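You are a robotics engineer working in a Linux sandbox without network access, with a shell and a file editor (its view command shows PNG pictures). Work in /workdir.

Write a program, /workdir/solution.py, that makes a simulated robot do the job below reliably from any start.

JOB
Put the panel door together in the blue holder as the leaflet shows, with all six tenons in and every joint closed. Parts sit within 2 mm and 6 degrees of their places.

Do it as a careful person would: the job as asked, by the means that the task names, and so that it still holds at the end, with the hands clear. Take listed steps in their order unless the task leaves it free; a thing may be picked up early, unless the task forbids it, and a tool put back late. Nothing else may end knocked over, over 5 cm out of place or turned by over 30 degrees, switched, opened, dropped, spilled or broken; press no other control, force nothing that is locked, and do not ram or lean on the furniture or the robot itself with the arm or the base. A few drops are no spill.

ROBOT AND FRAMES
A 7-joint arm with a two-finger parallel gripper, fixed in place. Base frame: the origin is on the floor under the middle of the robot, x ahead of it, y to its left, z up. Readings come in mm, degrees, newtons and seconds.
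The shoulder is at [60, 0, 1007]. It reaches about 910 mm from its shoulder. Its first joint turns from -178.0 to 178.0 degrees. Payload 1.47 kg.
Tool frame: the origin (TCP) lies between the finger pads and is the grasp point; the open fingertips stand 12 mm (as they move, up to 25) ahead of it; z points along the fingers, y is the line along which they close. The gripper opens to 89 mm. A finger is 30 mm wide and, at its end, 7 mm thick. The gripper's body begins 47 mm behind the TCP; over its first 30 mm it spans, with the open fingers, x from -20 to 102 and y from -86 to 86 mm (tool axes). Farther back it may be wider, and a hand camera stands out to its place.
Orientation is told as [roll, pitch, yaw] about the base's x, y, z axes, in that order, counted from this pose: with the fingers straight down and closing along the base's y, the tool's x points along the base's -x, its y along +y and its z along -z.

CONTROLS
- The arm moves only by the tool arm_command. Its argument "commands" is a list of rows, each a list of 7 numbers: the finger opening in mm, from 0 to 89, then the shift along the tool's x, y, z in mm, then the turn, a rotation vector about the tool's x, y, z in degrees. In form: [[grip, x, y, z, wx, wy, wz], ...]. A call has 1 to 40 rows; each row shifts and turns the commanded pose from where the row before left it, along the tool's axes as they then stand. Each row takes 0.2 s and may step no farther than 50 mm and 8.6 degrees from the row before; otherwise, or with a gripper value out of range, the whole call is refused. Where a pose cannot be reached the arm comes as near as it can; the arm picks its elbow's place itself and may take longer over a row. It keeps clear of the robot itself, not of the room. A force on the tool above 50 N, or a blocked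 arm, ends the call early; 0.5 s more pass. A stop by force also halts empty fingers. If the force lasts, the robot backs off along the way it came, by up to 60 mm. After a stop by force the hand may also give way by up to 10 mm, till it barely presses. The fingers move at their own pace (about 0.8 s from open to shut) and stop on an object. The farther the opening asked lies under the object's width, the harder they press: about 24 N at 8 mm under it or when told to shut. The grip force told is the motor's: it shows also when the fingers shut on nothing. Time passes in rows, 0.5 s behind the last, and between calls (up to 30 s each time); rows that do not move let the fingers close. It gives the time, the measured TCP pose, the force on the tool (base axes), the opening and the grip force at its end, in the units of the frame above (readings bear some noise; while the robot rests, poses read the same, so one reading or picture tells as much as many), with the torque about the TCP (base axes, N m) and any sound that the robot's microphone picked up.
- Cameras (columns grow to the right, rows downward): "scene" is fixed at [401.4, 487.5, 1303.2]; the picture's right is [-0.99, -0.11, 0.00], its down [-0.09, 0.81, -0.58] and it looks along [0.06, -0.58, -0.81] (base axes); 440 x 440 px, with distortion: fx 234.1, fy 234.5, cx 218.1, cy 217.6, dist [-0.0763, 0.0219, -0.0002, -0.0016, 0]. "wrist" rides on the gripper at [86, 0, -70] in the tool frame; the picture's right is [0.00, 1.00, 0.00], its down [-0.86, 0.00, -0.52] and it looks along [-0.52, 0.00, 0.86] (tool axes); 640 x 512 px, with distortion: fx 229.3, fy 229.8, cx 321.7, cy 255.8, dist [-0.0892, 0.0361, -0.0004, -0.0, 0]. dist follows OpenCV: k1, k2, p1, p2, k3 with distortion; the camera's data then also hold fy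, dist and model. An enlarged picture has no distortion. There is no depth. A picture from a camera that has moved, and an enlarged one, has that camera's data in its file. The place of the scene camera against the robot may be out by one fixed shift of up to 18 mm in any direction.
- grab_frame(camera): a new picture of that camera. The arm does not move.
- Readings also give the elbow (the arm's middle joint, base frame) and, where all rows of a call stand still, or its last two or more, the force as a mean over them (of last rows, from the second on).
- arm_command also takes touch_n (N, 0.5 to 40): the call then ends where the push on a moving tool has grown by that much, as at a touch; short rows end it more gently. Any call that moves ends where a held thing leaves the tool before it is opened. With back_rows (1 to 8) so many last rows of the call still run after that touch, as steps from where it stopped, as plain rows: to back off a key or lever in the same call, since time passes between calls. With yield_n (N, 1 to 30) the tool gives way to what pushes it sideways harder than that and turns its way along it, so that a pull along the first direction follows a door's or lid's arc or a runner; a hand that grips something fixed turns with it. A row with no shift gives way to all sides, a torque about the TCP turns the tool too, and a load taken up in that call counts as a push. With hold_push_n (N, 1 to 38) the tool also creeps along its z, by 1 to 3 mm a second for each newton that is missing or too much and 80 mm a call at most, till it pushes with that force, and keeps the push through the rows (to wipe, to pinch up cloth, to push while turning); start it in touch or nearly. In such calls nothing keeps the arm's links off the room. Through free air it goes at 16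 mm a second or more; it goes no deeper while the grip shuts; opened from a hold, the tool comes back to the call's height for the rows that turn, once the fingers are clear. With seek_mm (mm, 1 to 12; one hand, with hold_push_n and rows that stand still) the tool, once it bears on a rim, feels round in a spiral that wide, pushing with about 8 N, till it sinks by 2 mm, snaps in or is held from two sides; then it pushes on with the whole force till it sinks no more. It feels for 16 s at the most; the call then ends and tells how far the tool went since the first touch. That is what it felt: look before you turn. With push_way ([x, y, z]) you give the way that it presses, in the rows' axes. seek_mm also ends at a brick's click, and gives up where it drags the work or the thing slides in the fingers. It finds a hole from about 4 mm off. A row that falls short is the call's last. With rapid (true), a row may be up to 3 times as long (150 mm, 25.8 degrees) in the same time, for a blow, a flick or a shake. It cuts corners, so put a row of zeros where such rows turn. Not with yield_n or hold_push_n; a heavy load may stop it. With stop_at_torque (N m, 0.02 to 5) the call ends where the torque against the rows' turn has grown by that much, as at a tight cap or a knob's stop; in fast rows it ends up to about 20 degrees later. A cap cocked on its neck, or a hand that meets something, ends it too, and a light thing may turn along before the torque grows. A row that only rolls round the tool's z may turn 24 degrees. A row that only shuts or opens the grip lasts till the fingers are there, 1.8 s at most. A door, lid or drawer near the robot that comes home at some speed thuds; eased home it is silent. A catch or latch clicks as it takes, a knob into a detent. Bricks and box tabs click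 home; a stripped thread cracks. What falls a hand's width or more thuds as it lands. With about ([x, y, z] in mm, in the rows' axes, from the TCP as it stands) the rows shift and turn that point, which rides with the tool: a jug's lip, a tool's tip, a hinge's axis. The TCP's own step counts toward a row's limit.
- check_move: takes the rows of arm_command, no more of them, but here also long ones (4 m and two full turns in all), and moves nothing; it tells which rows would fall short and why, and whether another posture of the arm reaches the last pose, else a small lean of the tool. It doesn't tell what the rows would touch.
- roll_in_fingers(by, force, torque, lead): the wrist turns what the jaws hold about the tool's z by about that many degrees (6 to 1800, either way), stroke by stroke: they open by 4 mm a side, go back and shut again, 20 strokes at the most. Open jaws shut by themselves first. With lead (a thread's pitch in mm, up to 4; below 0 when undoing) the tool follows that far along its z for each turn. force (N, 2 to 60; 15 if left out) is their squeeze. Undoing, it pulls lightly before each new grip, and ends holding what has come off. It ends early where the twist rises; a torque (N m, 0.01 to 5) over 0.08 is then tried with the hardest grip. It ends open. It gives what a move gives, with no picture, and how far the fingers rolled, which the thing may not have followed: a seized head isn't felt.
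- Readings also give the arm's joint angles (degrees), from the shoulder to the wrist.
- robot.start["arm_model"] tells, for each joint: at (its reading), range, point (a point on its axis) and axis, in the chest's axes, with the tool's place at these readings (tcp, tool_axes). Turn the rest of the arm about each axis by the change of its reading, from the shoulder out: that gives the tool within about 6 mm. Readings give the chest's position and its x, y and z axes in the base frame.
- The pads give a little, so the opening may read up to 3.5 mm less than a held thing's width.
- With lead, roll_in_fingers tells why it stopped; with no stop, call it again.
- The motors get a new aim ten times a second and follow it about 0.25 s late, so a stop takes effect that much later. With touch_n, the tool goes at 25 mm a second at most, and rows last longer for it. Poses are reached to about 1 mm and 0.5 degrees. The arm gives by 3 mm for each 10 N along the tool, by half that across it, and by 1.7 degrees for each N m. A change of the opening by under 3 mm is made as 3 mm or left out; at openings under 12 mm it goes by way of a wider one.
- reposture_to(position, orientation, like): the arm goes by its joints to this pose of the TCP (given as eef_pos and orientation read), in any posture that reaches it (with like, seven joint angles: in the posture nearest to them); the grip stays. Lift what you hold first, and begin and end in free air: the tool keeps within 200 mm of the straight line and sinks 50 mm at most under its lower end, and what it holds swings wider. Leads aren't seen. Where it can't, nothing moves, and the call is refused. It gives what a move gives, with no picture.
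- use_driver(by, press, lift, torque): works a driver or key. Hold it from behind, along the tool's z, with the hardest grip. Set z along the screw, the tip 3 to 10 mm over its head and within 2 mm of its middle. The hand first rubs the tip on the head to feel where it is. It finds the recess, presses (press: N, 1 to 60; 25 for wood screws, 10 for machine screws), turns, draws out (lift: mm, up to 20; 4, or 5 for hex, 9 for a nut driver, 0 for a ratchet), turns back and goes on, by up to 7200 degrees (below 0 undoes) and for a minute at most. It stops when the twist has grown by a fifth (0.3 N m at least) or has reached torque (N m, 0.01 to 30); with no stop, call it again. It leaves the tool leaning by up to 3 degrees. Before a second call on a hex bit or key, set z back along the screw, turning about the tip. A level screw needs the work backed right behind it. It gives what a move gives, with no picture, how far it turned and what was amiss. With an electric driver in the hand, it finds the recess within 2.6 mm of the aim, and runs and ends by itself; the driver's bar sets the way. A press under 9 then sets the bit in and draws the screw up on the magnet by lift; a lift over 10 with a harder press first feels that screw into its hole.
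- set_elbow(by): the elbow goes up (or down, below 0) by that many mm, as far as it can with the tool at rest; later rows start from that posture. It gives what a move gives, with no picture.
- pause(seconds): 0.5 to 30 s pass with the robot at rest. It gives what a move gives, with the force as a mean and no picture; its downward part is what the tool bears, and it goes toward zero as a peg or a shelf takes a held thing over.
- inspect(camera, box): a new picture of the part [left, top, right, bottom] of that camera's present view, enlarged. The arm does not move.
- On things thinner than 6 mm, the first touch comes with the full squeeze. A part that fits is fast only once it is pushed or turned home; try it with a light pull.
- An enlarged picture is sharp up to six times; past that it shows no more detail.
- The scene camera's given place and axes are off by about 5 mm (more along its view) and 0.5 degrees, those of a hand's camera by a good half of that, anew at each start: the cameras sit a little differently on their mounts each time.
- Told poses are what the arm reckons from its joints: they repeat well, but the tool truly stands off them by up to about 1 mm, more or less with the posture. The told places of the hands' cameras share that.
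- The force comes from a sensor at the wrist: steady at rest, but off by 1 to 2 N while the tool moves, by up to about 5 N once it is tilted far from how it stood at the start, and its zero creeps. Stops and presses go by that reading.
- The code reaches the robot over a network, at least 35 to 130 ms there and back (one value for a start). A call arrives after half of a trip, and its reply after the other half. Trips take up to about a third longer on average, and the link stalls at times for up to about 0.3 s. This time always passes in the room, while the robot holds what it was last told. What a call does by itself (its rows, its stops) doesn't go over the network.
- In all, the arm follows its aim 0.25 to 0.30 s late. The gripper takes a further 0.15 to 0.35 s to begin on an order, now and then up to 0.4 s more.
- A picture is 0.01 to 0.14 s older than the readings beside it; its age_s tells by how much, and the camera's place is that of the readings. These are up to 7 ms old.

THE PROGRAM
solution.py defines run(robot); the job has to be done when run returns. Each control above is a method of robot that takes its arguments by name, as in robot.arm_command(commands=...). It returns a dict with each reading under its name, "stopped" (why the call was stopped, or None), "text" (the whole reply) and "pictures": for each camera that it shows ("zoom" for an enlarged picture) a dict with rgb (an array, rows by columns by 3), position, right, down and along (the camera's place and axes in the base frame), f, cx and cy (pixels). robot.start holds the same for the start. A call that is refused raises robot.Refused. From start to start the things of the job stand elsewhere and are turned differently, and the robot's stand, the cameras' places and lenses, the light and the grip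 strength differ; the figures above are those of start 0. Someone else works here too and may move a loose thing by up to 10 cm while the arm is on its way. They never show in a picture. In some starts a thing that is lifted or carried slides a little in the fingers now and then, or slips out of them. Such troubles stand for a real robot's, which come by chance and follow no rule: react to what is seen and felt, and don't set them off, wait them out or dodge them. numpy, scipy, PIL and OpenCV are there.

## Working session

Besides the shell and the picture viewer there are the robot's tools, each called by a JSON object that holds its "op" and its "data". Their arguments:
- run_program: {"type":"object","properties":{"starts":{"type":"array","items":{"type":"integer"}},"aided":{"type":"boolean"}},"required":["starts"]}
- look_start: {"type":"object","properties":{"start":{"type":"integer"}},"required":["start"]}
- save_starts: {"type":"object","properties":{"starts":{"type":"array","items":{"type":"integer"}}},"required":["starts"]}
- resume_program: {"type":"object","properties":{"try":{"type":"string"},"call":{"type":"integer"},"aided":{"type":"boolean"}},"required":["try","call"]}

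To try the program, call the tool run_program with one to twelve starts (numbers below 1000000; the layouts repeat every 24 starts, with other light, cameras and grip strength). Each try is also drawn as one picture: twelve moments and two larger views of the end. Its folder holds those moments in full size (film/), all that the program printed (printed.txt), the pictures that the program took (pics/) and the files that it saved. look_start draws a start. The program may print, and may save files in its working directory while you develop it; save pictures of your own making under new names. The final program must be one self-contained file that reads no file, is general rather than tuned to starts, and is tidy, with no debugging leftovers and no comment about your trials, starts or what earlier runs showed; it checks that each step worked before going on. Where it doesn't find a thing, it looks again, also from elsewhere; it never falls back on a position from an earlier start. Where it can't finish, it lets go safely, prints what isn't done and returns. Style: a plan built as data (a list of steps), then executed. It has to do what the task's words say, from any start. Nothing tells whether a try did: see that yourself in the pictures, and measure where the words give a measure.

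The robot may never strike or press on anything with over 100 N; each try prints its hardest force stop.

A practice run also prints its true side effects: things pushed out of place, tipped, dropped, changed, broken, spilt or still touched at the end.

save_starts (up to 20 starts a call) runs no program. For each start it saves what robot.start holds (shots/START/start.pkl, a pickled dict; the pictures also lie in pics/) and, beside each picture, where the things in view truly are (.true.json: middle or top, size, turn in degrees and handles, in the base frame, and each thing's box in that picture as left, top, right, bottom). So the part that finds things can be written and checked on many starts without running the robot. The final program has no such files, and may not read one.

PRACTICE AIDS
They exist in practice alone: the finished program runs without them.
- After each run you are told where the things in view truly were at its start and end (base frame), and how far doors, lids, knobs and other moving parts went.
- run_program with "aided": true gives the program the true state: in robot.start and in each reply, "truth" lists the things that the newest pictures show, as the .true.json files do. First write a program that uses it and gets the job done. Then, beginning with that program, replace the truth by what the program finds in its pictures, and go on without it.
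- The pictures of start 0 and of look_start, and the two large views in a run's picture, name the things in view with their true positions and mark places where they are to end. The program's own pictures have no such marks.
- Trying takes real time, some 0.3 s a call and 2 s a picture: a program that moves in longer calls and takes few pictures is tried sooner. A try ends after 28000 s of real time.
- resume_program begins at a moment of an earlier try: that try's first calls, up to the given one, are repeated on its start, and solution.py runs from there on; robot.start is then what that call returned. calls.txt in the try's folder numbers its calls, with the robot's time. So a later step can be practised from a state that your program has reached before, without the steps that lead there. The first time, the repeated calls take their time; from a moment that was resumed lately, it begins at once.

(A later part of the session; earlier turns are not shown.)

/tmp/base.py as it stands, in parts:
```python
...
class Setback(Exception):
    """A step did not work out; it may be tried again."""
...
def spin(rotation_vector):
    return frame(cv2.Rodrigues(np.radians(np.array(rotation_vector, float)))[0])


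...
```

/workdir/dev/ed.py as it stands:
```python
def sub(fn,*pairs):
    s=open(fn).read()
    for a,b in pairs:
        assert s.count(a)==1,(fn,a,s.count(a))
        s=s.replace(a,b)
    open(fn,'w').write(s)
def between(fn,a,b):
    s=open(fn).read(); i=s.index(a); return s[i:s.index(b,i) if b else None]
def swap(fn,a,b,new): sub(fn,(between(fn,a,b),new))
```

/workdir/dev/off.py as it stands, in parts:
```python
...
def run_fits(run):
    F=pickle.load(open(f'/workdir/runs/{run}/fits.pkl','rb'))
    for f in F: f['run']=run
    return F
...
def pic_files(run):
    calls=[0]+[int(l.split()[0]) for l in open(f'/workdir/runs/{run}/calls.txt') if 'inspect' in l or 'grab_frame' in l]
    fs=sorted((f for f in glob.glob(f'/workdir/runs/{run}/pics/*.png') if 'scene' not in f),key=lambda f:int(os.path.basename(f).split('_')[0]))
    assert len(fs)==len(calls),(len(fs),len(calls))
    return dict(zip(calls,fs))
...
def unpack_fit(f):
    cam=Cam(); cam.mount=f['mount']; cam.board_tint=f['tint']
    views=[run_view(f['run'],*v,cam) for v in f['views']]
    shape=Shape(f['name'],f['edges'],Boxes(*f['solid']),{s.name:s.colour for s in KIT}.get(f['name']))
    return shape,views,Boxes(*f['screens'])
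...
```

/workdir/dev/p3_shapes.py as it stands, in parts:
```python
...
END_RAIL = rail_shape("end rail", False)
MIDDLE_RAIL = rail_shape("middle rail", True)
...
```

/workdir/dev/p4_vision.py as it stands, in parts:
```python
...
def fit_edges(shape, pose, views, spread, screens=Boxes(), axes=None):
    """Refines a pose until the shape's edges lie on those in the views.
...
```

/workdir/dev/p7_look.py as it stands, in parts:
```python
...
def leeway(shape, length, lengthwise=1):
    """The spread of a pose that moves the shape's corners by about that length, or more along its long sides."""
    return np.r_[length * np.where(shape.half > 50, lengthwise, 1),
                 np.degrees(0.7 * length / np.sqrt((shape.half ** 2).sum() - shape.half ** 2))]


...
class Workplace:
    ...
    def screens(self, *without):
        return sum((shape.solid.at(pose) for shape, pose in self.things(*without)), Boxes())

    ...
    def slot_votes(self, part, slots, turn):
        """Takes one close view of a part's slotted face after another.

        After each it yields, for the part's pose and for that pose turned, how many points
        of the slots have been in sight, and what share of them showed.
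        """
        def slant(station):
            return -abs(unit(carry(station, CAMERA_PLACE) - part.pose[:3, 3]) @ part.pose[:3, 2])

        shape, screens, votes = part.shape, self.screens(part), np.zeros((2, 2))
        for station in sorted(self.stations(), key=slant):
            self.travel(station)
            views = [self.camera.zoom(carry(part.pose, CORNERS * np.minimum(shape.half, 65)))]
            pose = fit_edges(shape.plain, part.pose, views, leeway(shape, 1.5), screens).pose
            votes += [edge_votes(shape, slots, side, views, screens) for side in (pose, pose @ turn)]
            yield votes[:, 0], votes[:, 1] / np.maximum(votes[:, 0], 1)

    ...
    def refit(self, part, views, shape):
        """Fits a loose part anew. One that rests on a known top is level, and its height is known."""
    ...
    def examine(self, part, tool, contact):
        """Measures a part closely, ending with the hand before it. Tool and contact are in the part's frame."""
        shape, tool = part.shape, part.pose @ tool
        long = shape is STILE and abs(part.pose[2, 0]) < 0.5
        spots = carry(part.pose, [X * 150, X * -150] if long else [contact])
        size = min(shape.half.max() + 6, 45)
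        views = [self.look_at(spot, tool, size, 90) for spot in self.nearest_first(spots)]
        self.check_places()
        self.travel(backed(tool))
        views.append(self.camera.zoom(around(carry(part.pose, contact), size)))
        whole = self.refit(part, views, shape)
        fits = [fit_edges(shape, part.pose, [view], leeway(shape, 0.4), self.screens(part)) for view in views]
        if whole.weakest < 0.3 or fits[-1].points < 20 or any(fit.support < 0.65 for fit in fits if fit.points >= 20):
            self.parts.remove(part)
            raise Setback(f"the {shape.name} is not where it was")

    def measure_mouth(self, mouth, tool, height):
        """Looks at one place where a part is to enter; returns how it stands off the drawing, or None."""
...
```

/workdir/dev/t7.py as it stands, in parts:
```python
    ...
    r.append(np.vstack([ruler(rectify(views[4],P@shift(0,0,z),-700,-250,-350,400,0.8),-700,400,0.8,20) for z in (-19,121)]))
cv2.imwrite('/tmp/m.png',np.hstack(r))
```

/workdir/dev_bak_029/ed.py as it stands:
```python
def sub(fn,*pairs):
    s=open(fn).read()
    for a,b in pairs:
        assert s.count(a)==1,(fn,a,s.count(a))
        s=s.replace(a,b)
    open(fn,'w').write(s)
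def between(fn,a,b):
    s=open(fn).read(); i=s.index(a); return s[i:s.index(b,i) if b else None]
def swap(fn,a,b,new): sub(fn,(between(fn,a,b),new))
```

```bash
cd /workdir/dev; export PYTHONPATH=.:$PYTHONPATH; cat ov.py; grep -v "fit measure_grip\|lower:\|settled" ../runs/030_start121/log.txt | awk '$1<60' | cut -c1-200 | grep -i "rail" | head -30
```

```text
import sys,re,glob
for d in sys.argv[1:]:
    out=[]; last=None
    for l in open(f'/workdir/runs/{d}/log.txt'):
        n=l[:3]
        if ' FIT ' in l or ' PARK ' in l:
            nm=re.search(r'(FIT|PARK) (\w+)',l); out.append(' %s%s'%('P' if nm[1]=='PARK' else '',nm[2][:3]))
        elif ' enters ' in l: out.append('.' if 'True' in l else 'x')
        elif ' DROP ' in l: out.append(f' [{n} DROP]')
        elif ' SCOOP ' in l: out.append(f' [{n} SCOOP]')
        elif ' DRAG ' in l: out.append(f' [{n} DRAG]')
        elif 'slipped out' in l or 'was stopped on its' in l and 'left the' in l or 'had to be dragged' in l: out.append('~')
        elif ' wiggle ' in l: out.append('w')
        elif ' PRESS ' in l: out.append('p')
        elif 'SETBACK' in l:
            t=l.split('SETBACK ')[1].strip().replace('the ','')[:22]
            out.append('!' if t==last else f'<{n} {t}>'); last=t
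        elif 'SOUND' in l: out.append('*')
        elif 'END' in l: out.append(' '+l.split('END')[1].strip())
        elif 'Traceback' in l: out.append(' CRASH')
    print(d.split('start')[1]+':',''.join(out))
024    41   fit refit end rail [11, 13, 15] [-0.01  0.03  0.02  0.04  0.02 -0.03] sup 0.89/0.87 n 434
024    41   fit refit end rail [11, 13, 15] [ 0.08 -0.4  -0.09  0.01  0.   -0.02] sup 0.89/0.85 n 432
024    41   fit refit end rail [11, 13, 15] [-0.    0.    0.    0.   -0.01  0.02] sup 0.98/1.00 n 568
024    41   fit refit end rail [11, 13, 15] [ 0.03 -0.05 -0.04 -0.07 -0.01  0.12] sup 0.85/0.88 n 371
024    41   fit refit end rail [11, 13, 15] [ 0.12 -0.22 -0.09  0.01 -0.    0.  ] sup 0.84/0.91 n 368
032    83   fit slot_votes end rail [32] [ 0.69 -1.69 -2.6   0.12 -0.03 -0.45] sup 0.93/0.87 n 323
034    86   fit slot_votes end rail [34] [-0.46 -0.26 -2.61 -0.05 -0.27 -0.34] sup 0.97/0.97 n 363
036    88   fit slot_votes end rail [36] [ 1.34  0.27 -0.83 -0.19  1.47 -0.51] sup 0.97/0.93 n 139
038    91   fit slot_votes end rail [38] [ 0.97  0.93  0.29 -0.   -0.07  0.31] sup 0.96/0.99 n 356
040    95   fit slot_votes end rail [40] [ 1.77 -1.94  1.84 -0.01  0.01 -0.22] sup 1.00/1.00 n 340
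042    97   fit slot_votes end rail [42] [ 1.3   0.04  0.81 -0.48 -0.74  0.04] sup 1.00/1.00 n 350
044   101   fit slot_votes end rail [44] [0. 0. 0. 0. 0. 0.] sup 0.00/0.00 n 0
046   106   fit slot_votes end rail [46] [ 0.95  1.72 -0.31 -0.09 -0.61  0.02] sup 1.00/1.00 n 372
048   109   fit slot_votes end rail [48] [ 0.19  0.81 -2.38  0.27  0.05 -0.  ] sup 0.94/0.87 n 363
050   112   fit slot_votes end rail [50] [ 2.21  1.3  -1.7   0.56 -0.23  0.07] sup 0.84/0.78 n 371
```

```bash
cd /workdir/dev; export PYTHONPATH=.:$PYTHONPATH; cat off.py; cat > t17.py <<'E'
from st import *
run=sys.argv[1]; calls=[int(a) for a in sys.argv[2:]]
F=pic_files(run); ims=[]
for c in calls:
    im=cv2.imread(F[c]); im=cv2.resize(im,(640,512)); cv2.putText(im,str(c),(5,20),0,0.7,(0,0,255),2); ims.append(im)
while len(ims)%2: ims.append(ims[0]*0)
cv2.imwrite('/tmp/m.png',np.vstack([np.hstack(ims[i:i+2]) for i in range(0,len(ims),2)]))
E
python t17.py 030_start121 162 165 191 189
```

```text
"""offline helpers"""
import pickle,sys,time,glob,os
for f in sorted(glob.glob('/workdir/dev/p[0-9]_*.py')):
    exec(compile(open(f).read(),f,'exec'))
np.set_printoptions(precision=2,suppress=True,linewidth=170)
class Cam:
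    def __init__(s): s.mount=np.eye(4)
def load(s,cam=None):
    o=pickle.load(open(f'/workdir/runs/010_start{s}/survey.pkl','rb')); cam=cam or Cam()
    tr={(t['name'],tuple(t['centre'])):t for x in o for t in (x[3] or [])}
    return [View(x[0],x[1],88.8,cam) for x in o],cam,list(tr.values())
def draw(view,items,scale=1,gamma=0.7,screens=Boxes()):
    im=(255*(view.rgb[:,:,::-1]/255.)**gamma).astype(np.uint8)
    im=cv2.resize(im,None,fx=scale,fy=scale,interpolation=cv2.INTER_CUBIC)
    for shape,pose in items:
        _,px,_=edge_points(shape,pose,view,screens,600)
        for u in (px+0.5)*scale-0.5: cv2.circle(im,tuple(np.rint(u*16).astype(int).tolist()),12,(0,255,0),-1,cv2.LINE_AA,4)
    return im
def rectify(view,pose,x0,x1,y0,y1,res):
    xs=np.arange(x0,x1,1/res); ys=np.arange(y1,y0,-1/res)
    P=np.stack([*np.meshgrid(xs,ys),np.zeros((len(ys),len(xs)))],-1)
    im=sample(view.rgb,view.project(carry(pose,P)))
    return (255*(im[:,:,::-1]/255.)**0.7).astype(np.uint8)
def ruler(im,x0,y1,res,step=10):
    im=im.copy(); h,w=im.shape[:2]
    for x in np.arange(np.ceil(x0/step)*step,x0+w/res,step):
        u=int(round((x-x0)*res)); cv2.line(im,(u,0),(u,h),(0,0,255) if x%(5*step) else (0,255,255),1) if x%(5*step)==0 else cv2.line(im,(u,0),(u,8),(0,0,255),1)
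        if x%(5*step)==0: cv2.putText(im,'%d'%x,(u+2,20),0,0.45,(0,255,255))
    for y in np.arange(np.floor(y1/step)*step,y1-h/res,-step):
        v=int(round((y1-y)*res)); cv2.line(im,(0,v),(w if y%(5*step)==0 else 8,v),(0,255,255),1)
        if y%(5*step)==0: cv2.putText(im,'%d'%y,(10,v-2),0,0.45,(0,255,255))
    return im
def edge_offsets(shape,cases,reach=4,minlen=0,thresh=0.0):
    """cases: (pose, views, screens). Prints per-edge least-squares offsets in the shape's frame."""
    acc={}
    for pose,views,screens in cases:
        for v in views:
            loc,px,n,own=edge_points(shape,pose,v,screens,1500)
            if len(loc)<4: continue
            J=np.stack([((v.project(carry(pose,loc+0.01*a))-px)*n).sum(1)/0.01 for a in np.eye(3)],1)
            pl,cl=edge_candidates(v,px,n,reach,1)
            for j,p,c,o in zip(J,pl[:,0],cl[:,0],own):
                if c>0.3: acc.setdefault(o,[]).append((*j,p))
    for o in sorted(acc):
        A=np.array(acc[o]); w=np.ones(len(A))
        if len(A)<12 or np.linalg.norm(shape.edges[o,1]-shape.edges[o,0])<minlen: continue
        for it in range(8):
            x=np.linalg.solve((A[:,:3].T*w)@A[:,:3]+1.0*np.eye(3),(A[:,:3].T*w)@A[:,3]); r=A[:,3]-A[:,:3]@x; w=1/(1+(r/0.6)**2)
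        if np.abs(x).max()>=thresh: print(shape.edges[o,0],shape.edges[o,1],'off',x,'n',len(A),'mad %.2f'%np.median(np.abs(r)))
def merged(*shapes):
    m=Shape('m',np.concatenate([s.edges for s in shapes]),[(0,1,0,1,0,1)]); m.solid=sum((s.solid for s in shapes[1:]),shapes[0].solid); return m
import json
def run_fits(run):
    F=pickle.load(open(f'/workdir/runs/{run}/fits.pkl','rb'))
    for f in F: f['run']=run
    return F
@cache
def pic_files(run):
    calls=[0]+[int(l.split()[0]) for l in open(f'/workdir/runs/{run}/calls.txt') if 'inspect' in l or 'grab_frame' in l]
    fs=sorted((f for f in glob.glob(f'/workdir/runs/{run}/pics/*.png') if 'scene' not in f),key=lambda f:int(os.path.basename(f).split('_')[0]))
    assert len(fs)==len(calls),(len(fs),len(calls))
    return dict(zip(calls,fs))
def run_view(run,meta,tool,opening,cam):
    pic=dict(meta); pic['rgb']=cv2.imread(pic_files(run)[meta.get('call',0)])[:,:,::-1].copy()
    return View(pic,tool,opening,cam)
def unpack_fit(f):
    cam=Cam(); cam.mount=f['mount']; cam.board_tint=f['tint']
    views=[run_view(f['run'],*v,cam) for v in f['views']]
    shape=Shape(f['name'],f['edges'],Boxes(*f['solid']),{s.name:s.colour for s in KIT}.get(f['name']))
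    return shape,views,Boxes(*f['screens'])
def tile(ims,cols):
    h=max(i.shape[0] for i in ims); w=max(i.shape[1] for i in ims)
    ims=[np.pad(i,((0,h-i.shape[0]),(0,w-i.shape[1]),(0,0))) for i in ims]
    while len(ims)%cols: ims.append(ims[0]*0)
    return np.vstack([np.hstack(ims[i:i+cols]) for i in range(0,len(ims),cols)])
def show_fits(F,calls,out,cols=2,scale=1,which=-1):
    ims=[]
    for c in calls:
        f=[f for f in F if f['n']==c][0]; shape,views,screens=unpack_fit(f)
        im=draw(views[which],[(shape,f['result'])],scale,screens=screens); cv2.putText(im,'%d %s'%(c,f['who']),(5,15),0,0.5,(0,255,255)); ims.append(im)
    cv2.imwrite(out,tile(ims,cols))
```

View /tmp/m.png

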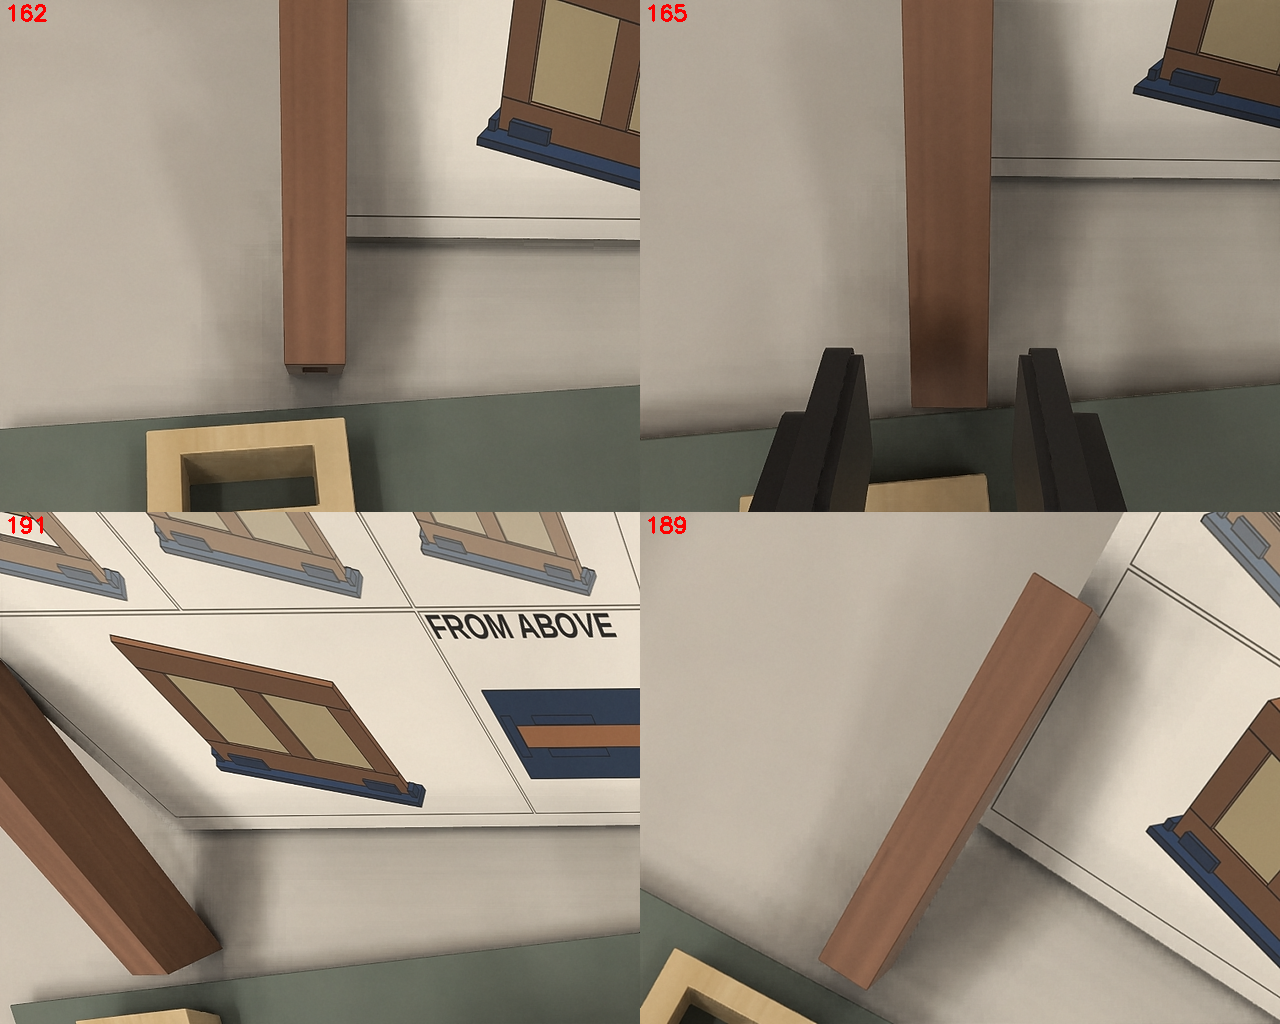

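```bash
cd /workdir/dev; export PYTHONPATH=.:$PYTHONPATH; cat > t18.py <<'E'
from st import *
for d in sorted(glob.glob('/workdir/runs/030_start*')+glob.glob('/workdir/runs/029_start*')):
    run=os.path.basename(d); F=run_fits(run); out=[]; seen=set()
    ex={f['n'] for f in F if f['who']=='examine'}
    for f in F:
        if f['who']=='refit' and 'rail' in f['name'] and f['n'] in ex and f['n'] not in seen:
            seen.add(f['n']); sh,views,scr=unpack_fit(f); p=f['result']
            a,b,c=[fit_edges(s,q,views,leeway(s,0.4),scr).support for s,q in ((END_RAIL,p),(END_RAIL,p@spin(Z*180)),(MIDDLE_RAIL,p))]
            out.append('%s %.2f/%.2f/%.2f'%(f['name'][0],a,b,c))
    print(run,' | '.join(out[:6]),flush=True)
E
python t18.py; sed -n 95,248p p4_vision.py
```

```text
029_start107 m 0.92/0.89/0.85 | e 0.96/0.67/0.70 | e 0.92/0.82/0.84
029_start108 e 0.92/0.83/0.85 | m 0.92/0.91/0.92 | e 0.94/0.60/0.63 | e 0.94/0.61/0.64
029_start109 m 0.89/0.82/0.82 | m 0.98/0.98/1.00 | e 0.89/0.84/0.81 | m 0.86/0.80/0.78 | m 0.88/0.95/0.95 | m 0.88/0.97/0.97
029_start110 m 0.84/0.80/0.85 | e 0.86/0.47/0.52 | e 0.80/0.49/0.53 | e 0.93/0.58/0.61
029_start111 e 0.89/0.79/0.81 | e 0.94/0.54/0.59 | m 0.82/0.86/0.80
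029_start112 e 0.90/0.73/0.73 | m 0.88/0.90/0.89 | e 0.97/0.60/0.63
029_start114 e 0.95/0.94/0.95 | e 0.79/0.82/0.81 | m 0.82/0.81/0.82 | e 0.98/0.63/0.66 | e 0.88/0.53/0.58
029_start116 m 0.97/0.95/0.97 | e 0.96/0.55/0.59 | e 0.85/0.77/0.76 | e 0.94/0.74/0.77
030_start120 e 0.88/0.77/0.76 | e 0.88/0.78/0.78 | m 0.88/0.86/0.85 | e 0.91/0.55/0.58
030_start121 m 0.81/0.82/0.83 | e 0.50/0.95/0.53 | e 0.91/0.78/0.78 | e 0.41/0.98/0.42 | e 0.44/0.99/0.45 | e 0.41/0.99/0.42
030_start122 e 0.89/0.66/0.68 | e 0.97/0.70/0.72 | m 0.87/0.81/0.82
030_start123 m 0.78/0.80/0.78 | e 0.90/0.80/0.79 | e 0.92/0.56/0.59 | e 0.85/0.48/0.54
030_start124 m 0.85/0.91/0.87 | e 0.94/0.85/0.85 | e 0.92/0.86/0.83
030_start125 m 0.89/0.90/0.87 | e 0.90/0.59/0.63 | e 0.38/0.37/0.39 | e 0.94/0.60/0.64 | m 0.82/0.79/0.82
030_start126 m 0.77/0.76/0.77 | e 0.80/0.81/0.81 | e 0.86/0.74/0.78 | e 0.97/0.60/0.63
030_start127 m 0.87/0.84/0.84 | e 0.91/0.86/0.82 | e 0.85/0.82/0.78 | e 0.90/0.85/0.82
030_start128 e 0.75/0.60/0.62 | m 0.86/0.90/0.87 | e 0.90/0.66/0.66
030_start129 e 0.96/0.77/0.80 | m 0.86/0.85/0.84 | e 1.00/0.65/0.69
030_start130 e 0.82/0.71/0.75 | e 0.89/0.65/0.68 | m 0.84/0.91/0.85
030_start131 m 0.80/0.84/0.82 | e 0.95/0.69/0.71 | e 0.92/0.87/0.86
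    flat = np.clip(pixels.reshape(-1, 2), -10, 5000).astype(np.float32)
    grid = np.resize(flat, (len(flat) // 1000 + 1, 1000, 2))
    values = cv2.remap(image, grid, None, cv2.INTER_LINEAR, borderMode=cv2.BORDER_REPLICATE)
    return values.reshape(-1, *image.shape[2:])[:len(flat)].reshape(*pixels.shape[:-1], *image.shape[2:])


def edge_points(shape, pose, view, screens, count):
    """Points on the shape's visible edges: own-frame places, pixels and picture normals."""
    starts, spans = shape.edges[:, 0], shape.edges[:, 1] - shape.edges[:, 0]
    fine = np.linspace(0, 1, 25)[:, None, None]
    traced = view.project(carry(pose, starts + spans * fine))
    lengths = np.linalg.norm(np.diff(traced, axis=0), axis=2) * view.within(traced[1:]) * view.within(traced[:-1])
    # Short edges get more than their share of points, since they tell where the long ones end.
    shares = np.sqrt(lengths.sum(0)) * (lengths.sum(0) > 5)
    numbers = np.ceil(np.minimum(count * shares / max(shares.sum(), 1), lengths.sum(0) / 2.5)).astype(int)
    owner = np.repeat(np.arange(len(starts)), numbers)
    if not len(owner):
        return [np.zeros((0, size)) for size in (3, 2, 2)]
    part = np.concatenate([
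        np.interp((np.arange(n) + 1) / (n + 1) * lengths[:, i].sum(),
                  np.r_[0, np.cumsum(lengths[:, i] + 1e-9)], fine.ravel())
        for i, n in enumerate(numbers)])
    local = starts[owner] + spans[owner] * part[:, None]
    seen = view.sees(carry(pose, local), screens + shape.solid.grown(-0.05).at(pose))
    local, ways = local[seen], unit(spans[owner[seen]])
    pixels = view.project(carry(pose, local))
    along = unit(view.project(carry(pose, local + ways * 0.1)) - pixels)
    return local, pixels, along[:, ::-1] * (1, -1)


def edge_candidates(view, pixels, normals, reach, keep, colour=None):
    """Where the colour steps along each normal, in pixels, and how clearly (0 to 1).

    A step that has the given colour on neither side counts for less.
    """
    offsets = np.arange(-reach - 3, reach + 4)
    beside = np.arange(-3, 4)[:, None, None] * (normals[:, ::-1] * (1, -1))[:, None, None]
    grid = pixels[:, None, None] + offsets[:, None] * normals[:, None, None] + beside
    profile = sample(view.rgb.astype(np.float32), grid).mean(1)
    slope = np.linalg.norm(ndimage.gaussian_filter1d(profile, 0.9, axis=1, order=1), axis=2)
    before, here, after = slope[:, 2:-4], slope[:, 3:-3], slope[:, 4:-2]
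    contrast = np.maximum(here - 0.9, 0) / (profile[:, 3:-3].mean(2) + 25)
    clearness = contrast / (contrast + 0.025) * (here > before) * (here >= after)
    if colour:
        alike = likeness(profile, colour, view.camera.board_tint)
        clearness *= 0.3 + 0.7 * np.maximum(alike[:, :-6], alike[:, 6:])
    places = offsets[3:-3] + np.clip(0.5 * (after - before) / (2 * here - before - after + 1e-6), -0.5, 0.5)
    best = np.argsort(-clearness, axis=1)[:, :keep]
    return np.take_along_axis(places, best, 1), np.take_along_axis(clearness, best, 1)


@dataclass
class Fit:
    """A pose, and the share of its edge points that show: of all, and of those that fix its worst axis."""
    pose: np.ndarray
    support: float = 0.0
    weakest: float = 0.0
    points: int = 0
    mount: np.ndarray = None

    @property
    def sure(self):
        return self.support > 0.62 and self.weakest > 0.5

    @property
    def merit(self):
        return self.support + 0.3 * self.weakest


def best_change(jacobian, places, clearness, spread, centre, search):
    """The change of parameters that lays the edge points on the edge candidates."""
    prior = np.diag(1 / spread ** 2) * len(jacobian) / 60
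    # Points that alone tell some direction count for more, lest long edges drown them.
    shares = ((jacobian @ np.linalg.inv(jacobian.T @ jacobian + prior)) * jacobian).sum(1)
    shares = 0.3 / len(shares) + 0.7 * shares / shares.sum()

    def matches(changes, width):
        return clearness * np.exp(-0.5 * ((places - (changes @ jacobian.T)[..., None]) / width) ** 2)

    def best_of(changes, blur):
        for width in np.geomspace(blur, 0.7, 10):
            weights = matches(changes, width)
            weights /= (weights.sum(2, keepdims=True) + 0.15) * width ** 2
            normal = (jacobian.T * weights.sum(2)[:, None]) @ jacobian + prior
            pull = (weights * places).sum(2) @ jacobian + prior @ centre
            changes = np.linalg.solve(normal, pull[..., None])[..., 0]
        doubts = 0.002 * (((changes - centre) / spread) ** 2).sum(1)
        return changes[np.argmax(matches(changes, 1.5).max(2) @ shares - doubts)]

    def rough_scores(changes, blur):
        reach = int(np.abs(places).max()) + 2
        steps = np.arange(-reach, reach + 1)[:, None]
        table = (clearness[:, None] * np.exp(-0.5 * ((steps - places[:, None]) / blur) ** 2)).max(2)
        index = np.clip(np.rint(changes @ jacobian.T).astype(int) + reach, 0, 2 * reach)
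        return table[np.arange(len(table)), index] @ shares

    if not search:
        return best_of(np.zeros((1, len(spread))), 1.5)
    blur = max(1.5, 0.2 * np.sqrt(((jacobian * spread) ** 2).sum(1).mean()))
    trials = np.random.default_rng(0).normal(size=(2000, len(spread))) * spread
    trials *= np.linspace(0, 1.3, len(trials))[:, None] ** 0.5
    change = best_of(trials[np.r_[0, np.argsort(-rough_scores(trials, blur))[:15]]], blur)
    # Few edges tell some directions apart, so each direction is also searched by itself.
    ways = np.r_[np.linalg.svd(jacobian * spread, full_matrices=False)[2][:5] * spread, np.diag(spread)[:6]]
    for _ in range(2):
        lines = change + np.linspace(-3.5, 3.5, 57)[:, None, None] * ways
        scores = rough_scores(lines, 2)
        peaks = np.argsort(-scores * (scores >= ndimage.maximum_filter1d(scores, 5, axis=0)), axis=None)[:24]
        change = best_of(np.r_[[change], lines.reshape(-1, len(spread))[peaks]], 2)
    return change


def fit_edges(shape, pose, views, spread, screens=Boxes(), axes=None):
    """Refines a pose until the shape's edges lie on those in the views.

    The spread tells how far off the pose may be, as a nudge in the given axes
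    (else the shape's own). Six more numbers let the camera's mount vary too.
    """
    spread = np.array(spread, float)
    axes = pose if axes is None else axes
    grip = inverse(axes) @ pose
    change = np.zeros(len(spread))

    def unpack(values):
        return axes @ nudge(values) @ grip, nudge(values[6:]) if len(values) > 6 else np.eye(4)

    for stage in range(3):
        rows = []
        for view in views:
            placed, mount = unpack(change)
            local, _, normals = edge_points(shape, placed, view, screens, 600)
            if len(local) < 4:
                continue
            pixels = [view.project(carry(moved, local), view.pose_with(mounted)) for moved, mounted
                      in map(unpack, change + np.r_[[0 * change], 0.01 * np.eye(len(change))])]
            jacobian = ((np.array(pixels[1:]) - pixels[0]) * normals).sum(2).T / 0.01
            grain = view.grain(carry(placed, local))[:, None]
            leaps = 3 * np.percentile(np.linalg.norm(jacobian * spread, axis=1), 90) if stage == 0 else 0
            reach = int(min(max(leaps, 5 * grain.mean()), 90))
            places, clearness = edge_candidates(view, pixels[0], normals, reach, 4 if stage else 10, shape.colour)
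            rows.append((jacobian / grain, places / grain, clearness))
        if not rows:
            return Fit(pose, mount=np.eye(4))
        jacobian, places, clearness = (np.concatenate(column) for column in zip(*rows))
        step = best_change(jacobian, places, clearness, spread, -change, stage == 0)
        change = change + step
    misses = np.abs(places - (jacobian @ step)[:, None])
    support = ((clearness * (misses < 1.2)).max(1) > 0.2).mean()
    telling = jacobian[:, :3] ** 2 + 1e-5
    weakest = (((clearness * (misses < 2.2)).max(1) > 0.3) @ telling / telling.sum(0)).min()
    placed, mount = unpack(change)
    return Fit(placed, support, weakest, len(jacobian), mount)
```

```bash
cd /workdir/dev; export PYTHONPATH=.:$PYTHONPATH; cat > e_.py <<'E'
from ed import *
sub('p7_look.py',('''        of the slots have been in sight, and what share of them showed.
''','''        of the slots have been in sight, and what share of them showed: a half, while there are none.
'''),('votes[:, 1] / np.maximum(votes[:, 0], 1)','(votes[:, 1] + 1) / (votes[:, 0] + 2)'),
('''        whole = self.refit(part, views, shape)
        fits = [fit_edges(shape, part.pose, [view]''','''        whole = self.refit(part, views, shape)
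        if shape is END_RAIL:
            turned = fit_edges(shape, part.pose @ spin(Z * 180), views, leeway(shape, 0.4), self.screens(part))
            if turned.support > max(whole.support + 0.15, 0.75):
                part.pose = turned.pose
                raise Setback("the end rail has its groove on the other side")
        fits = [fit_edges(shape, part.pose, [view]'''))
E
python e_.py; python ov.py $(cd ../runs; ls -d 030_*); for s in 125 130; do grep -B7 -A2 SETBACK ../runs/030_start$s/log.txt | cut -c1-200;  grep STOCK ../runs/030_start$s/log.txt | cut -c1-600; done
```

```text
120:  sti. ten. ten. ten. end. Pend. mid. end.p pan.p pan.p ten~~ ten. ten. ten<370 tenon is not where it > ten. sti.p real 2049 cpu 171
121:  stiwww. ten. tenw. ten. mid. Pend<165 end rail is not where > end. Pend! Pend! Pend! Pend! Pend! Pend! Pend! Pend! real 1872 cpu 256
122:  sti. ten. ten. ten. end. end. mid. pan.p pan.p ten. ten. ten. stiw.p real 1732 cpu 124
123:  stiw. ten. ten. ten. mid. end. end~ end. pan.p pan. ten. ten. ten. sti.p real 1777 cpu 138
124:  stiw. ten. ten. ten. mid. end. end. pan.p pan. ten. ten. ten. sti.p real 1551 cpu 110
125:  stiw. ten. ten. ten. Pmid. end. end<186 end rail is not where > end. mid. pan.p pan.p ten. ten. ten. sti.p real 1913 cpu 148
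126:  stiwww. ten. ten. ten. mid. Pend. end. end. pan.p pan.p ten. ten. ten. sti.p real 1779 cpu 135
127:  sti. ten~ ten. ten. ten. mid. Pendwwwwwwx. end. end. pan.p pan.p ten. ten. ten. sti.p real 1959 cpu 166
128:  stiw. ten. ten. ten. end. mid. end. pan. pan.p ten. ten. ten. sti.p real 1656 cpu 117
129:  stiwww. ten. ten. ten. end. mid. end. pan. pan. ten. ten. ten. sti.p real 1772 cpu 118
130:  sti<061 stile is not where it > sti. tenw. ten. ten. end. end. mid. pan.p pan.p ten. ten. ten. sti.p real 1783 cpu 134
131:  stiw. ten. ten. ten. mid. end. end. pan.p pan.p ten.p ten. ten. sti.p real 1764 cpu 119
179   358   released [0.41 0.83 0.76]
179   358 FIT end rail@[551.5 328.2 801.7] yaw132 tilt0.0 -> [150.    0.  102.5] w20 lean 0/0 cost 0.4 [ 0.  0. 48.]
181   362   fit measure_mouth assembly [181] [ 1.95 -2.09  0.04 -0.03  0.27 -0.16] sup 0.88/0.92 n 316
186   370   fit refit end rail [183, 186] [-0.09  2.85 -0.74  0.05 -0.04  2.32] sup 0.40/0.20 n 699
186   370   fit refit end rail [183, 186] [ 0.3  -0.03 -0.05  0.    0.   -0.06] sup 0.38/0.19 n 703
186   370   fit examine end rail [183] [ 0.03  0.02 -0.1   0.04 -0.   -0.04] sup 0.37/0.20 n 349
186   370   fit examine end rail [186] [ 0.01  0.06 -0.12  0.08  0.01  0.07] sup 0.40/0.20 n 354
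186   370 SETBACK the end rail is not where it was
198   388   fill tenon [421. 314. 766.] 0.21
202   402   fit look_for end rail [200, 202] [ 1.02  0.86  1.82  0.48  0.52 -0.33] sup 0.18/0.02 n 721
050   111 STOCK [605.92  79.84 758.15] True ['panel@[ 582.3 -220.4  818. ] yaw-90 tilt2.0', 'panel@[ 482.3 -220.4  818.6] yaw-90 tilt2.1', 'stile@[510.7  80.  768.2] yaw90 tilt0.0', 'stile@[435.9  80.1 768.2] yaw90 tilt180.0', 'end rail@[551.5 328.2 801.7] yaw132 tilt0.0', 'end rail@[700.4 315.8 810.7] yaw-175 tilt0.0', 'middle rail@[797.8 429.6 749.3] yaw-76 tilt90.0'] 13
206   413 STOCK [605.92  79.84 758.15] True ['panel@[ 582.3 -220.4  818. ] yaw-90 tilt2.0', 'panel@[ 482.3 -220.4  818.6] yaw-90 tilt2.1', 'stile@[435.9  80.1 768.2] yaw90 tilt180.0', 'middle rail@[505.8  -0.6 812. ] yaw-1 tilt180.0', 'end rail@[551.3 325.  810.7] yaw-176 tilt0.0'] 13
052   124   fit measure_mouth assembly [52] [ 0.72  0.03 -0.08  0.03 -0.08 -0.07] sup 0.86/0.93 n 364
054   128   fit measure_mouth assembly [54] [ 1.2  -0.48 -0.5   0.05  0.08 -0.2 ] sup 0.87/0.95 n 317
061   140   fit refit stile [56, 58, 61] [-7.86  0.23  0.05  0.13 -0.11 -0.08] sup 0.68/0.35 n 1069
061   140   fit refit stile [56, 58, 61] [-0.14 -0.05 -0.03  0.   -0.02 -0.  ] sup 0.68/0.38 n 1069
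061   140   fit examine stile [56] [ 0.17  0.01 -0.17 -0.03 -0.02  0.01] sup 0.74/0.28 n 363
061   140   fit examine stile [58] [ 0.03 -0.06  0.04  0.1  -0.    0.  ] sup 0.54/0.53 n 269
061   140   fit examine stile [61] [-0.38  0.01  0.2  -0.04 -0.    0.05] sup 0.76/0.38 n 436
061   140 SETBACK the stile is not where it was
077   176   fit look_for stile [75, 77] [-4.07  0.24 -0.52  0.1   0.07 -0.01] sup 0.11/0.00 n 863
077   176   fit refit stile [69, 71, 73] [ 0.    0.1   0.26  0.3  -0.01  0.02] sup 0.95/0.96 n 952
050   118 STOCK [555.45 131.02 758.7 ] True ['panel@[ 532.3 -169.9  818.2] yaw-90 tilt2.1', 'panel@[ 432.2 -170.1  818.2] yaw-90 tilt2.2', 'stile@[460.3 170.1 768.7] yaw90 tilt0.0', 'stile@[385.5 130.7 768.7] yaw90 tilt180.0', 'end rail@[630.1 477.2 811.2] yaw7 tilt0.0', 'end rail@[468.1 357.8 811.2] yaw112 tilt0.0', 'middle rail@[601.2 369.1 811.2] yaw45 tilt0.0'] 13
081   188 STOCK [555.45 131.02 758.7 ] True ['panel@[ 532.3 -169.9  818.2] yaw-90 tilt2.1', 'panel@[ 432.2 -170.1  818.2] yaw-90 tilt2.2', 'stile@[385.5 130.7 768.7] yaw90 tilt180.0', 'end rail@[630.1 477.2 811.2] yaw7 tilt0.0', 'end rail@[468.1 357.8 811.2] yaw112 tilt0.0', 'middle rail@[601.2 369.1 811.2] yaw45 tilt0.0', 'stile@[460.2 130.9 768.7] yaw90 tilt0.0'] 13
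```

```bash
cd /workdir/dev; export PYTHONPATH=.:$PYTHONPATH; for s in 125 130; do awk '$1<=50' ../runs/030_start$s/log.txt | grep "refit\|slot_votes" | cut -c1-120; echo; done; cat -n p5_find.py
```

```text
024    40   fit refit stile [11, 13, 15] [ 0.    0.05  0.17  0.12  0.01 -0.  ] sup 0.99/0.98 n 763
024    40   fit refit stile [11, 13, 15] [-0.01 -0.04  0.02  0.    0.   -0.  ] sup 0.90/0.99 n 1080
024    40   fit refit stile [11, 13, 15] [ 0.02 -0.08  0.19 -0.11  0.02  0.01] sup 0.99/0.97 n 742
024    40   fit refit stile [11, 13, 15] [ 0.03  0.05  0.01 -0.    0.   -0.04] sup 0.92/0.94 n 1079
024    40   fit refit end rail [11, 13, 15] [ 0.13 -0.2  -6.29  0.12  0.27  1.56] sup 0.66/0.56 n 447
024    40   fit refit end rail [11, 13, 15] [ 0.01 -0.08  0.02 -0.    0.    0.16] sup 0.66/0.47 n 457
024    40   fit refit end rail [11, 13, 15] [-0.1   0.02 -0.12  0.04  0.21  0.12] sup 0.92/0.96 n 675
024    40   fit refit end rail [11, 13, 15] [-0.29  0.   -0.03  0.   -0.   -0.05] sup 0.90/0.96 n 646
024    40   fit refit end rail [11, 13, 15] [ 0.01  0.01 -0.01 -0.   -0.02  0.08] sup 0.97/0.98 n 415
024    40   fit refit end rail [11, 13, 15] [ 0.06  0.16  0.29 -0.    0.07  0.  ] sup 0.97/0.98 n 419
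026    73   fit slot_votes stile [26] [-0.   -0.23 -1.07 -1.97 -0.   -0.04] sup 1.00/1.00 n 302
028    76   fit slot_votes stile [28] [-0.    0.34 -0.45 -2.28  0.03 -0.02] sup 1.00/1.00 n 299
030    79   fit slot_votes stile [30] [ 0.    1.56 -2.26 -0.15  0.02 -0.04] sup 1.00/1.00 n 454
032    82   fit slot_votes end rail [32] [ 0.08  0.07  0.83 -0.06  0.04 -0.07] sup 0.17/0.07 n 222
034    84   fit slot_votes end rail [34] [-1.16 -2.99 -1.03  0.07 -0.7   3.21] sup 0.33/0.17 n 362
036    87   fit slot_votes end rail [36] [-0.41 -0.62 -0.01  1.26  0.02  0.64] sup 0.66/0.55 n 62
038    91   fit slot_votes end rail [38] [ 0.71 -1.58  0.36 -0.17 -0.01  0.15] sup 0.41/0.13 n 365
040    94   fit slot_votes end rail [40] [-0.27 -0.96 -0.7   0.55  0.48 -0.4 ] sup 0.50/0.18 n 375
042    97   fit slot_votes end rail [42] [-0.35 -0.7   0.   -0.26 -0.16 -4.4 ] sup 0.71/0.67 n 305
044   102   fit slot_votes end rail [44] [ 0.25 -1.31 -0.45 -0.05 -0.12  0.31] sup 0.95/0.88 n 373
046   105   fit slot_votes end rail [46] [ 0.81  1.04 -2.73 -0.1   0.07  0.29] sup 0.96/0.92 n 388
048   108   fit slot_votes end rail [48] [-0.71 -0.52  0.62 -0.73 -0.31 -0.87] sup 0.94/0.98 n 186
050   111   fit slot_votes end rail [50] [ 0.55 -2.6   1.17 -0.29  0.02 -0.59] sup 0.96/0.96 n 335

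024    42   fit refit stile [11, 13, 15] [-0.68  0.04  0.09  0.11  0.01  0.01] sup 0.80/0.58 n 1190
024    42   fit refit stile [11, 13, 15] [ 0.07 -0.38  0.03  0.   -0.    0.  ] sup 0.77/0.55 n 1185
024    42   fit refit stile [11, 13, 15] [ 0.02 -0.2   0.14 -0.48  0.04  0.  ] sup 0.94/0.95 n 839
024    42   fit refit stile [11, 13, 15] [-0.    0.15  0.01 -0.    0.   -0.01] sup 0.92/0.93 n 974
024    42   fit refit end rail [11, 13, 15] [-0.02 -0.02 -0.05 -0.05  0.06 -0.  ] sup 0.92/0.92 n 492
024    42   fit refit end rail [11, 13, 15] [-0.14 -0.01 -0.02 -0.   -0.01  0.  ] sup 0.92/0.96 n 458
024    42   fit refit end rail [11, 13, 15] [-0.02  0.01  0.07 -0.    0.01  0.14] sup 0.91/0.85 n 519
024    42   fit refit end rail [11, 13, 15] [ 0.11  0.02  0.03 -0.    0.    0.06] sup 0.91/0.84 n 521
024    42   fit refit end rail [11, 13, 15] [-0.01 -0.04  0.   -0.05  0.03 -0.22] sup 0.85/0.91 n 673
024    42   fit refit end rail [11, 13, 15] [-0.13 -0.08  0.03 -0.   -0.01 -0.15] sup 0.84/0.92 n 672
026    76   fit slot_votes stile [26] [ 0.   -0.29 -1.19 -1.98 -0.02 -0.04] sup 1.00/1.00 n 303
028    79   fit slot_votes stile [28] [-0.    0.08 -0.59 -2.49  0.01 -0.03] sup 1.00/1.00 n 297
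030    83   fit slot_votes stile [30] [ 0.   -0.68 -0.91 -2.18 -0.    0.01] sup 1.00/1.00 n 231
032    86   fit slot_votes stile [32] [ 0.   -0.72 -0.81 -0.19  0.03  0.01] sup 1.00/1.00 n 451
034    92   fit slot_votes stile [34] [-0.    0.8  -0.86 -0.    0.   -0.  ] sup 1.00/1.00 n 282
036    98   fit slot_votes stile [36] [ 0.    0.06 -0.   -0.31 -0.   -0.13] sup 0.96/0.90 n 49
038   102   fit slot_votes stile [38] [-0.   -0.01 -0.64 -2.11  0.02 -0.06] sup 0.96/0.96 n 314
040   104   fit slot_votes end rail [40] [ 2.15  0.37 -3.53  0.25 -0.57 -0.47] sup 0.96/0.85 n 356
042   107   fit slot_votes end rail [42] [ 1.85 -2.15 -1.9  -0.02 -0.11 -0.45] sup 0.89/0.82 n 364
044   110   fit slot_votes end rail [44] [-0.76  0.42 -2.75 -0.45 -0.03  0.04] sup 0.95/0.92 n 261
046   113   fit slot_votes end rail [46] [-1.96 -0.83 -1.49 -0.15  0.3   0.02] sup 0.95/0.93 n 360
048   115   fit slot_votes end rail [48] [-0.47 -1.6  -1.51 -0.28 -0.13 -1.01] sup 0.91/0.88 n 335
050   118   fit slot_votes end rail [50] [-0.63 -0.51 -0.83 -0.12  0.26 -0.66] sup 0.92/0.75 n 378

     1	# ---------------------------------------------------------------- finding things by their colour
     2	
     3	def depth_map(view, solid):
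     4	    """For each pixel, how far from the camera it meets the solid."""
     5	    depth = np.full(view.rgb.shape[:2], 1e4, np.float32)
     6	    wires = np.array(blocks(centred((1, 1, 1))), float)
     7	    wires = np.linspace(wires[:, 0], wires[:, 1], 9).reshape(-1, 3)
     8	    for pose, half in zip(solid.poses, solid.halves):
     9	        points = carry(pose, wires * half)
    10	        points = points[(points - view.eye) @ view.pose[:3, 2] > 5]
    11	        if len(points):
    12	            (left, top), (right, bottom) = np.clip(
    13	                np.percentile(view.project(points), (0, 100), axis=0) + [[-2], [3]], 0, 4000).astype(int)
    14	            window = depth[top:bottom, left:right]
    15	            rays = view.all_rays[top:bottom, left:right] @ (view.pose[:3, :3].T @ pose[:3, :3])
    16	            enter, leave = slab_passage(carry(inverse(pose), view.eye), rays, half)
    17	            window[:] = np.minimum(window, np.where((enter < leave) & (leave > 0), enter, 1e4))
    18	    return depth
    19	
    20	
    21	def blue_patches(view, height):
    22	    """Middle, heading, length and width of each blue patch, as if it lay level at that height."""
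    23	    mask = cv2.morphologyEx((view.likeness("blue") > 0.5).astype(np.uint8), cv2.MORPH_OPEN, np.ones((3, 3)))
    24	    patches = []
    25	    for contour in cv2.findContours(mask, cv2.RETR_EXTERNAL, cv2.CHAIN_APPROX_NONE)[0]:
    26	        if cv2.contourArea(contour) > 250 and view.within(contour[:, 0], 1).all():
    27	            middle, sides, angle = cv2.minAreaRect(view.on_plane(contour[:, 0], height)[:, :2].astype(np.float32))
    28	            patches.append((np.r_[middle, height], angle + 90 * (sides[1] > sides[0]), max(sides), min(sides)))
    29	    return patches
    30	
    31	
    32	def find_holder(view):
    33	    """The holder's pose from one wide view, or None. Its known length tells how far off it is."""
    34	    fits = []
    35	    for middle, yaw, length, width in blue_patches(view, view.eye[2] - 400):
    36	        if 3.6 < length / max(width, 1) < 5.4:
    37	            place = view.eye + (middle - view.eye) * 376 / length
    38	            for half_turn in (0, 180):
    39	                fit = Fit(shift(place) @ spin(Z * (yaw + half_turn)))
    40	                for spread in ((4, 4, 8, 0.4, 0.4, 1), (2, 2, 3, 0.4, 0.4, 0.4)):
    41	                    fit = fit_edges(FIXTURES, fit.pose, [view], spread)
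    42	                fits.append(fit)
    43	    best = max(fits, key=lambda fit: fit.support, default=None)
    44	    if best is None or best.support < 0.6:
    45	        return None
    46	    return shift(best.pose[:3, 3]) @ spin(Z * heading(best.pose[:3, 0]))
    47	
    48	
    49	def find_leaflet(views, holder):
    50	    """The leaflet's pose from the blue figure on it, or None."""
    51	    table = holder[2, 3] + TABLE_TOP
    52	    for view in views:
    53	        for middle, yaw, length, width in blue_patches(view, table + LEAFLET_MARK[2]):
    54	            if 160 < length < 230 and width < 110:
    55	                yaw += 180 * (abs(wrap(yaw - heading(holder[:3, 0]))) > 90)
    56	                fit = Fit(shift(middle) @ spin(Z * yaw) @ shift(-LEAFLET_MARK))
    57	                for spread in ((6, 6, 0.3, 0.1, 0.1, 3), (2, 2, 0.3, 0.1, 0.1, 0.5)):
    58	                    fit = fit_edges(LEAFLET, fit.pose, views, spread)
    59	                if fit.support > 0.6:
    60	                    return fit.pose
    61	    return None
    62	
    63	
    64	def skin(shape):
    65	    """Points spread over the shape's hull, each with the area vector that it stands for."""
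    66	    counts = np.clip(np.rint(shape.half / shape.half.min() * 1.6), 3, 8).astype(int)
    67	    inner = shape.half - np.minimum(0.25 * shape.half, 2.5)
    68	    ticks = [np.linspace(-half, half, count) for count, half in zip(counts, inner)]
    69	    points, areas = [], []
    70	    for axis, side in itertools.product(range(3), (1, -1)):
    71	        face = list(itertools.product(*ticks[:axis], [side * (shape.half[axis] - 0.5)], *ticks[axis + 1:]))
    72	        points += face
    73	        areas += [np.eye(3)[axis] * 2 * shape.half.prod() / shape.half[axis] / len(face)] * len(face)
    74	    return np.array(points), np.array(areas)
    75	
    76	
    77	class Evidence:
    78	    """Where the views show a shape's colour (+1) or lack it (-1), unless known things account for that."""
    79	
    80	    def __init__(self, views, shape, known):
    81	        def solid_of(shapes):
    82	            return sum((other.solid.at(pose) for other, pose in known if other in shapes), Boxes())
    83	
    84	        self.views, self.maps = views, []
    85	        self.solid = solid_of([other for other, _ in known])
    86	        # Tenons are of a warmer shade than the racks.
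    87	        paler = [RACKS] if shape is TENON else []
    88	        alike = solid_of([other for other, _ in known if other.colour == shape.colour and other not in paler])
    89	        for view in views:
    90	            values = 2 * np.where(depth_map(view, solid_of(paler).grown(2)) < 1e4,
    91	                                  view.likeness("amber"), view.likeness(shape.colour)) - 1
    92	            values[(depth_map(view, alike.grown(2)) < 1e4) & (values > 0)] = 0
    93	            values[[0, -1]] = values[:, [0, -1]] = 0
    94	            self.maps.append(np.dstack([values, depth_map(view, self.solid.grown(1) + view.hand.grown(2))]))
    95	
    96	    def at(self, index, points):
    97	        view = self.views[index]
    98	        values, depth = np.moveaxis(sample(self.maps[index], view.project(points)), -1, 0)
    99	        return values * (np.linalg.norm(points - view.eye, axis=-1) < depth + 4)
   100	
   101	    def hull(self, points):
   102	        """The points that have the colour in several views and lack it in none."""
   103	        votes = np.zeros(len(points))
   104	        for index in range(len(self.views)):
   105	            here = self.at(index, points)
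   106	            points, votes = points[here > -0.5], (votes + here)[here > -0.5]
   107	        points = points[votes > min(1.5, len(self.views) - 0.5)]
   108	        return points[~self.solid.grown(2).contain(points)]
   109	
   110	    def blobs(self, points, spacing, volume):
   111	        """The connected parts of the hull; first those that have about the given volume."""
   112	        points = self.hull(points)
   113	        if not len(points):
   114	            return []
   115	        tree = cKDTree(points)
   116	        _, labels = connected_components(tree.sparse_distance_matrix(tree, 1.5 * spacing), directed=False)
   117	        misfits = np.abs(np.log(np.bincount(labels) * spacing ** 3 / volume))
   118	        return [points[labels == label] for label in np.argsort(misfits) if misfits[label] < 3]
   119	
   120	    def cover(self, shape, poses):
   121	        """For each pose, the evidence under the shape's outlines, and the area that bears any."""
   122	        points, areas = skin(shape)
   123	        turns = poses[:, :3, :3].transpose(0, 2, 1)
   124	        points, areas = points @ turns + poses[:, None, :3, 3], areas @ turns
   125	        total, sight = np.zeros((2, len(poses)))
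   126	        for index, view in enumerate(self.views):
   127	            weights = np.abs((areas * unit(points - view.eye)).sum(2))
   128	            here = self.at(index, points)
   129	            total += (weights * here).sum(1)
   130	            sight += (weights * (here != 0)).sum(1)
   131	        return total, sight
   132	
   133	    def fill(self, shape, pose):
   134	        """How well the shape's outlines are filled, from -1 to 1; None if it is hardly in sight."""
   135	        total, sight = self.cover(shape, pose[None])
   136	        return total[0] / sight[0] if sight[0] > 2 * shape.half.prod() / np.median(shape.half) else None
   137	
   138	    def search(self, shape, seeds, floor):
   139	        """Poses in which the shape covers most of the colour: one for each way to rest, one leaning."""
   140	        chance = np.random.default_rng(0)
   141	        levers = np.sqrt((shape.half ** 2).sum() - shape.half ** 2)
   142	        found = []
   143	        for resting in [*RESTING, None] if len(seeds) else ():
   144	            poses = np.tile(np.eye(4), (1500, 1, 1))
   145	            poses[:, :3, 3] = chance.choice(seeds, len(poses))
   146	            if resting is None:
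   147	                poses[:, :3, :3], free = Rotation.random(len(poses), random_state=chance).as_matrix(), np.ones(3)
   148	            else:
   149	                poses[:, :3, :3] = Rotation.from_rotvec(Z * chance.uniform(0, np.pi, (len(poses), 1))).as_matrix()
   150	                poses, free = poses @ resting, np.abs(resting[2, :3])
   151	            for step in np.geomspace(0.3 * np.median(shape.half) + 3, 0.5, 14):
   152	                poses[:, 2, 3] = np.maximum(poses[:, 2, 3], floor + np.abs(poses[:, 2, :3]) @ shape.half)
   153	                best = poses[np.argsort(-self.cover(shape, poses)[0])[:20]]
   154	                sizes = chance.normal(size=(240, 6)) * step * (chance.random((240, 6)) < 0.6)
   155	                steps = np.tile(np.eye(4), (240, 1, 1))
   156	                steps[:, :3, 3] = sizes[:, :3] * np.sqrt(shape.half / np.median(shape.half))
   157	                steps[:, :3, :3] = Rotation.from_rotvec(sizes[:, 3:] * free / levers).as_matrix()
   158	                poses = np.r_[best, np.tile(best, (12, 1, 1)) @ steps]
   159	            found.append(best[0])
   160	        return found
   161	
   162	
   163	def edge_votes(shape, edges, pose, views, screens):
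   164	    """How many points of these edges of the shape are in sight, and how many of them show."""
   165	    seen = shown = 0
   166	    for view in views:
   167	        _, pixels, normals = edge_points(shape.only(edges), pose, view, screens, 100)
   168	        if len(pixels):
   169	            places, clearness = edge_candidates(view, pixels, normals, 5, 4)
   170	            seen += len(pixels)
   171	            shown += ((clearness * (np.abs(places) < 1.5)).max(1) > 0.35).sum()
   172	    return seen, shown
   173	
   174	
```

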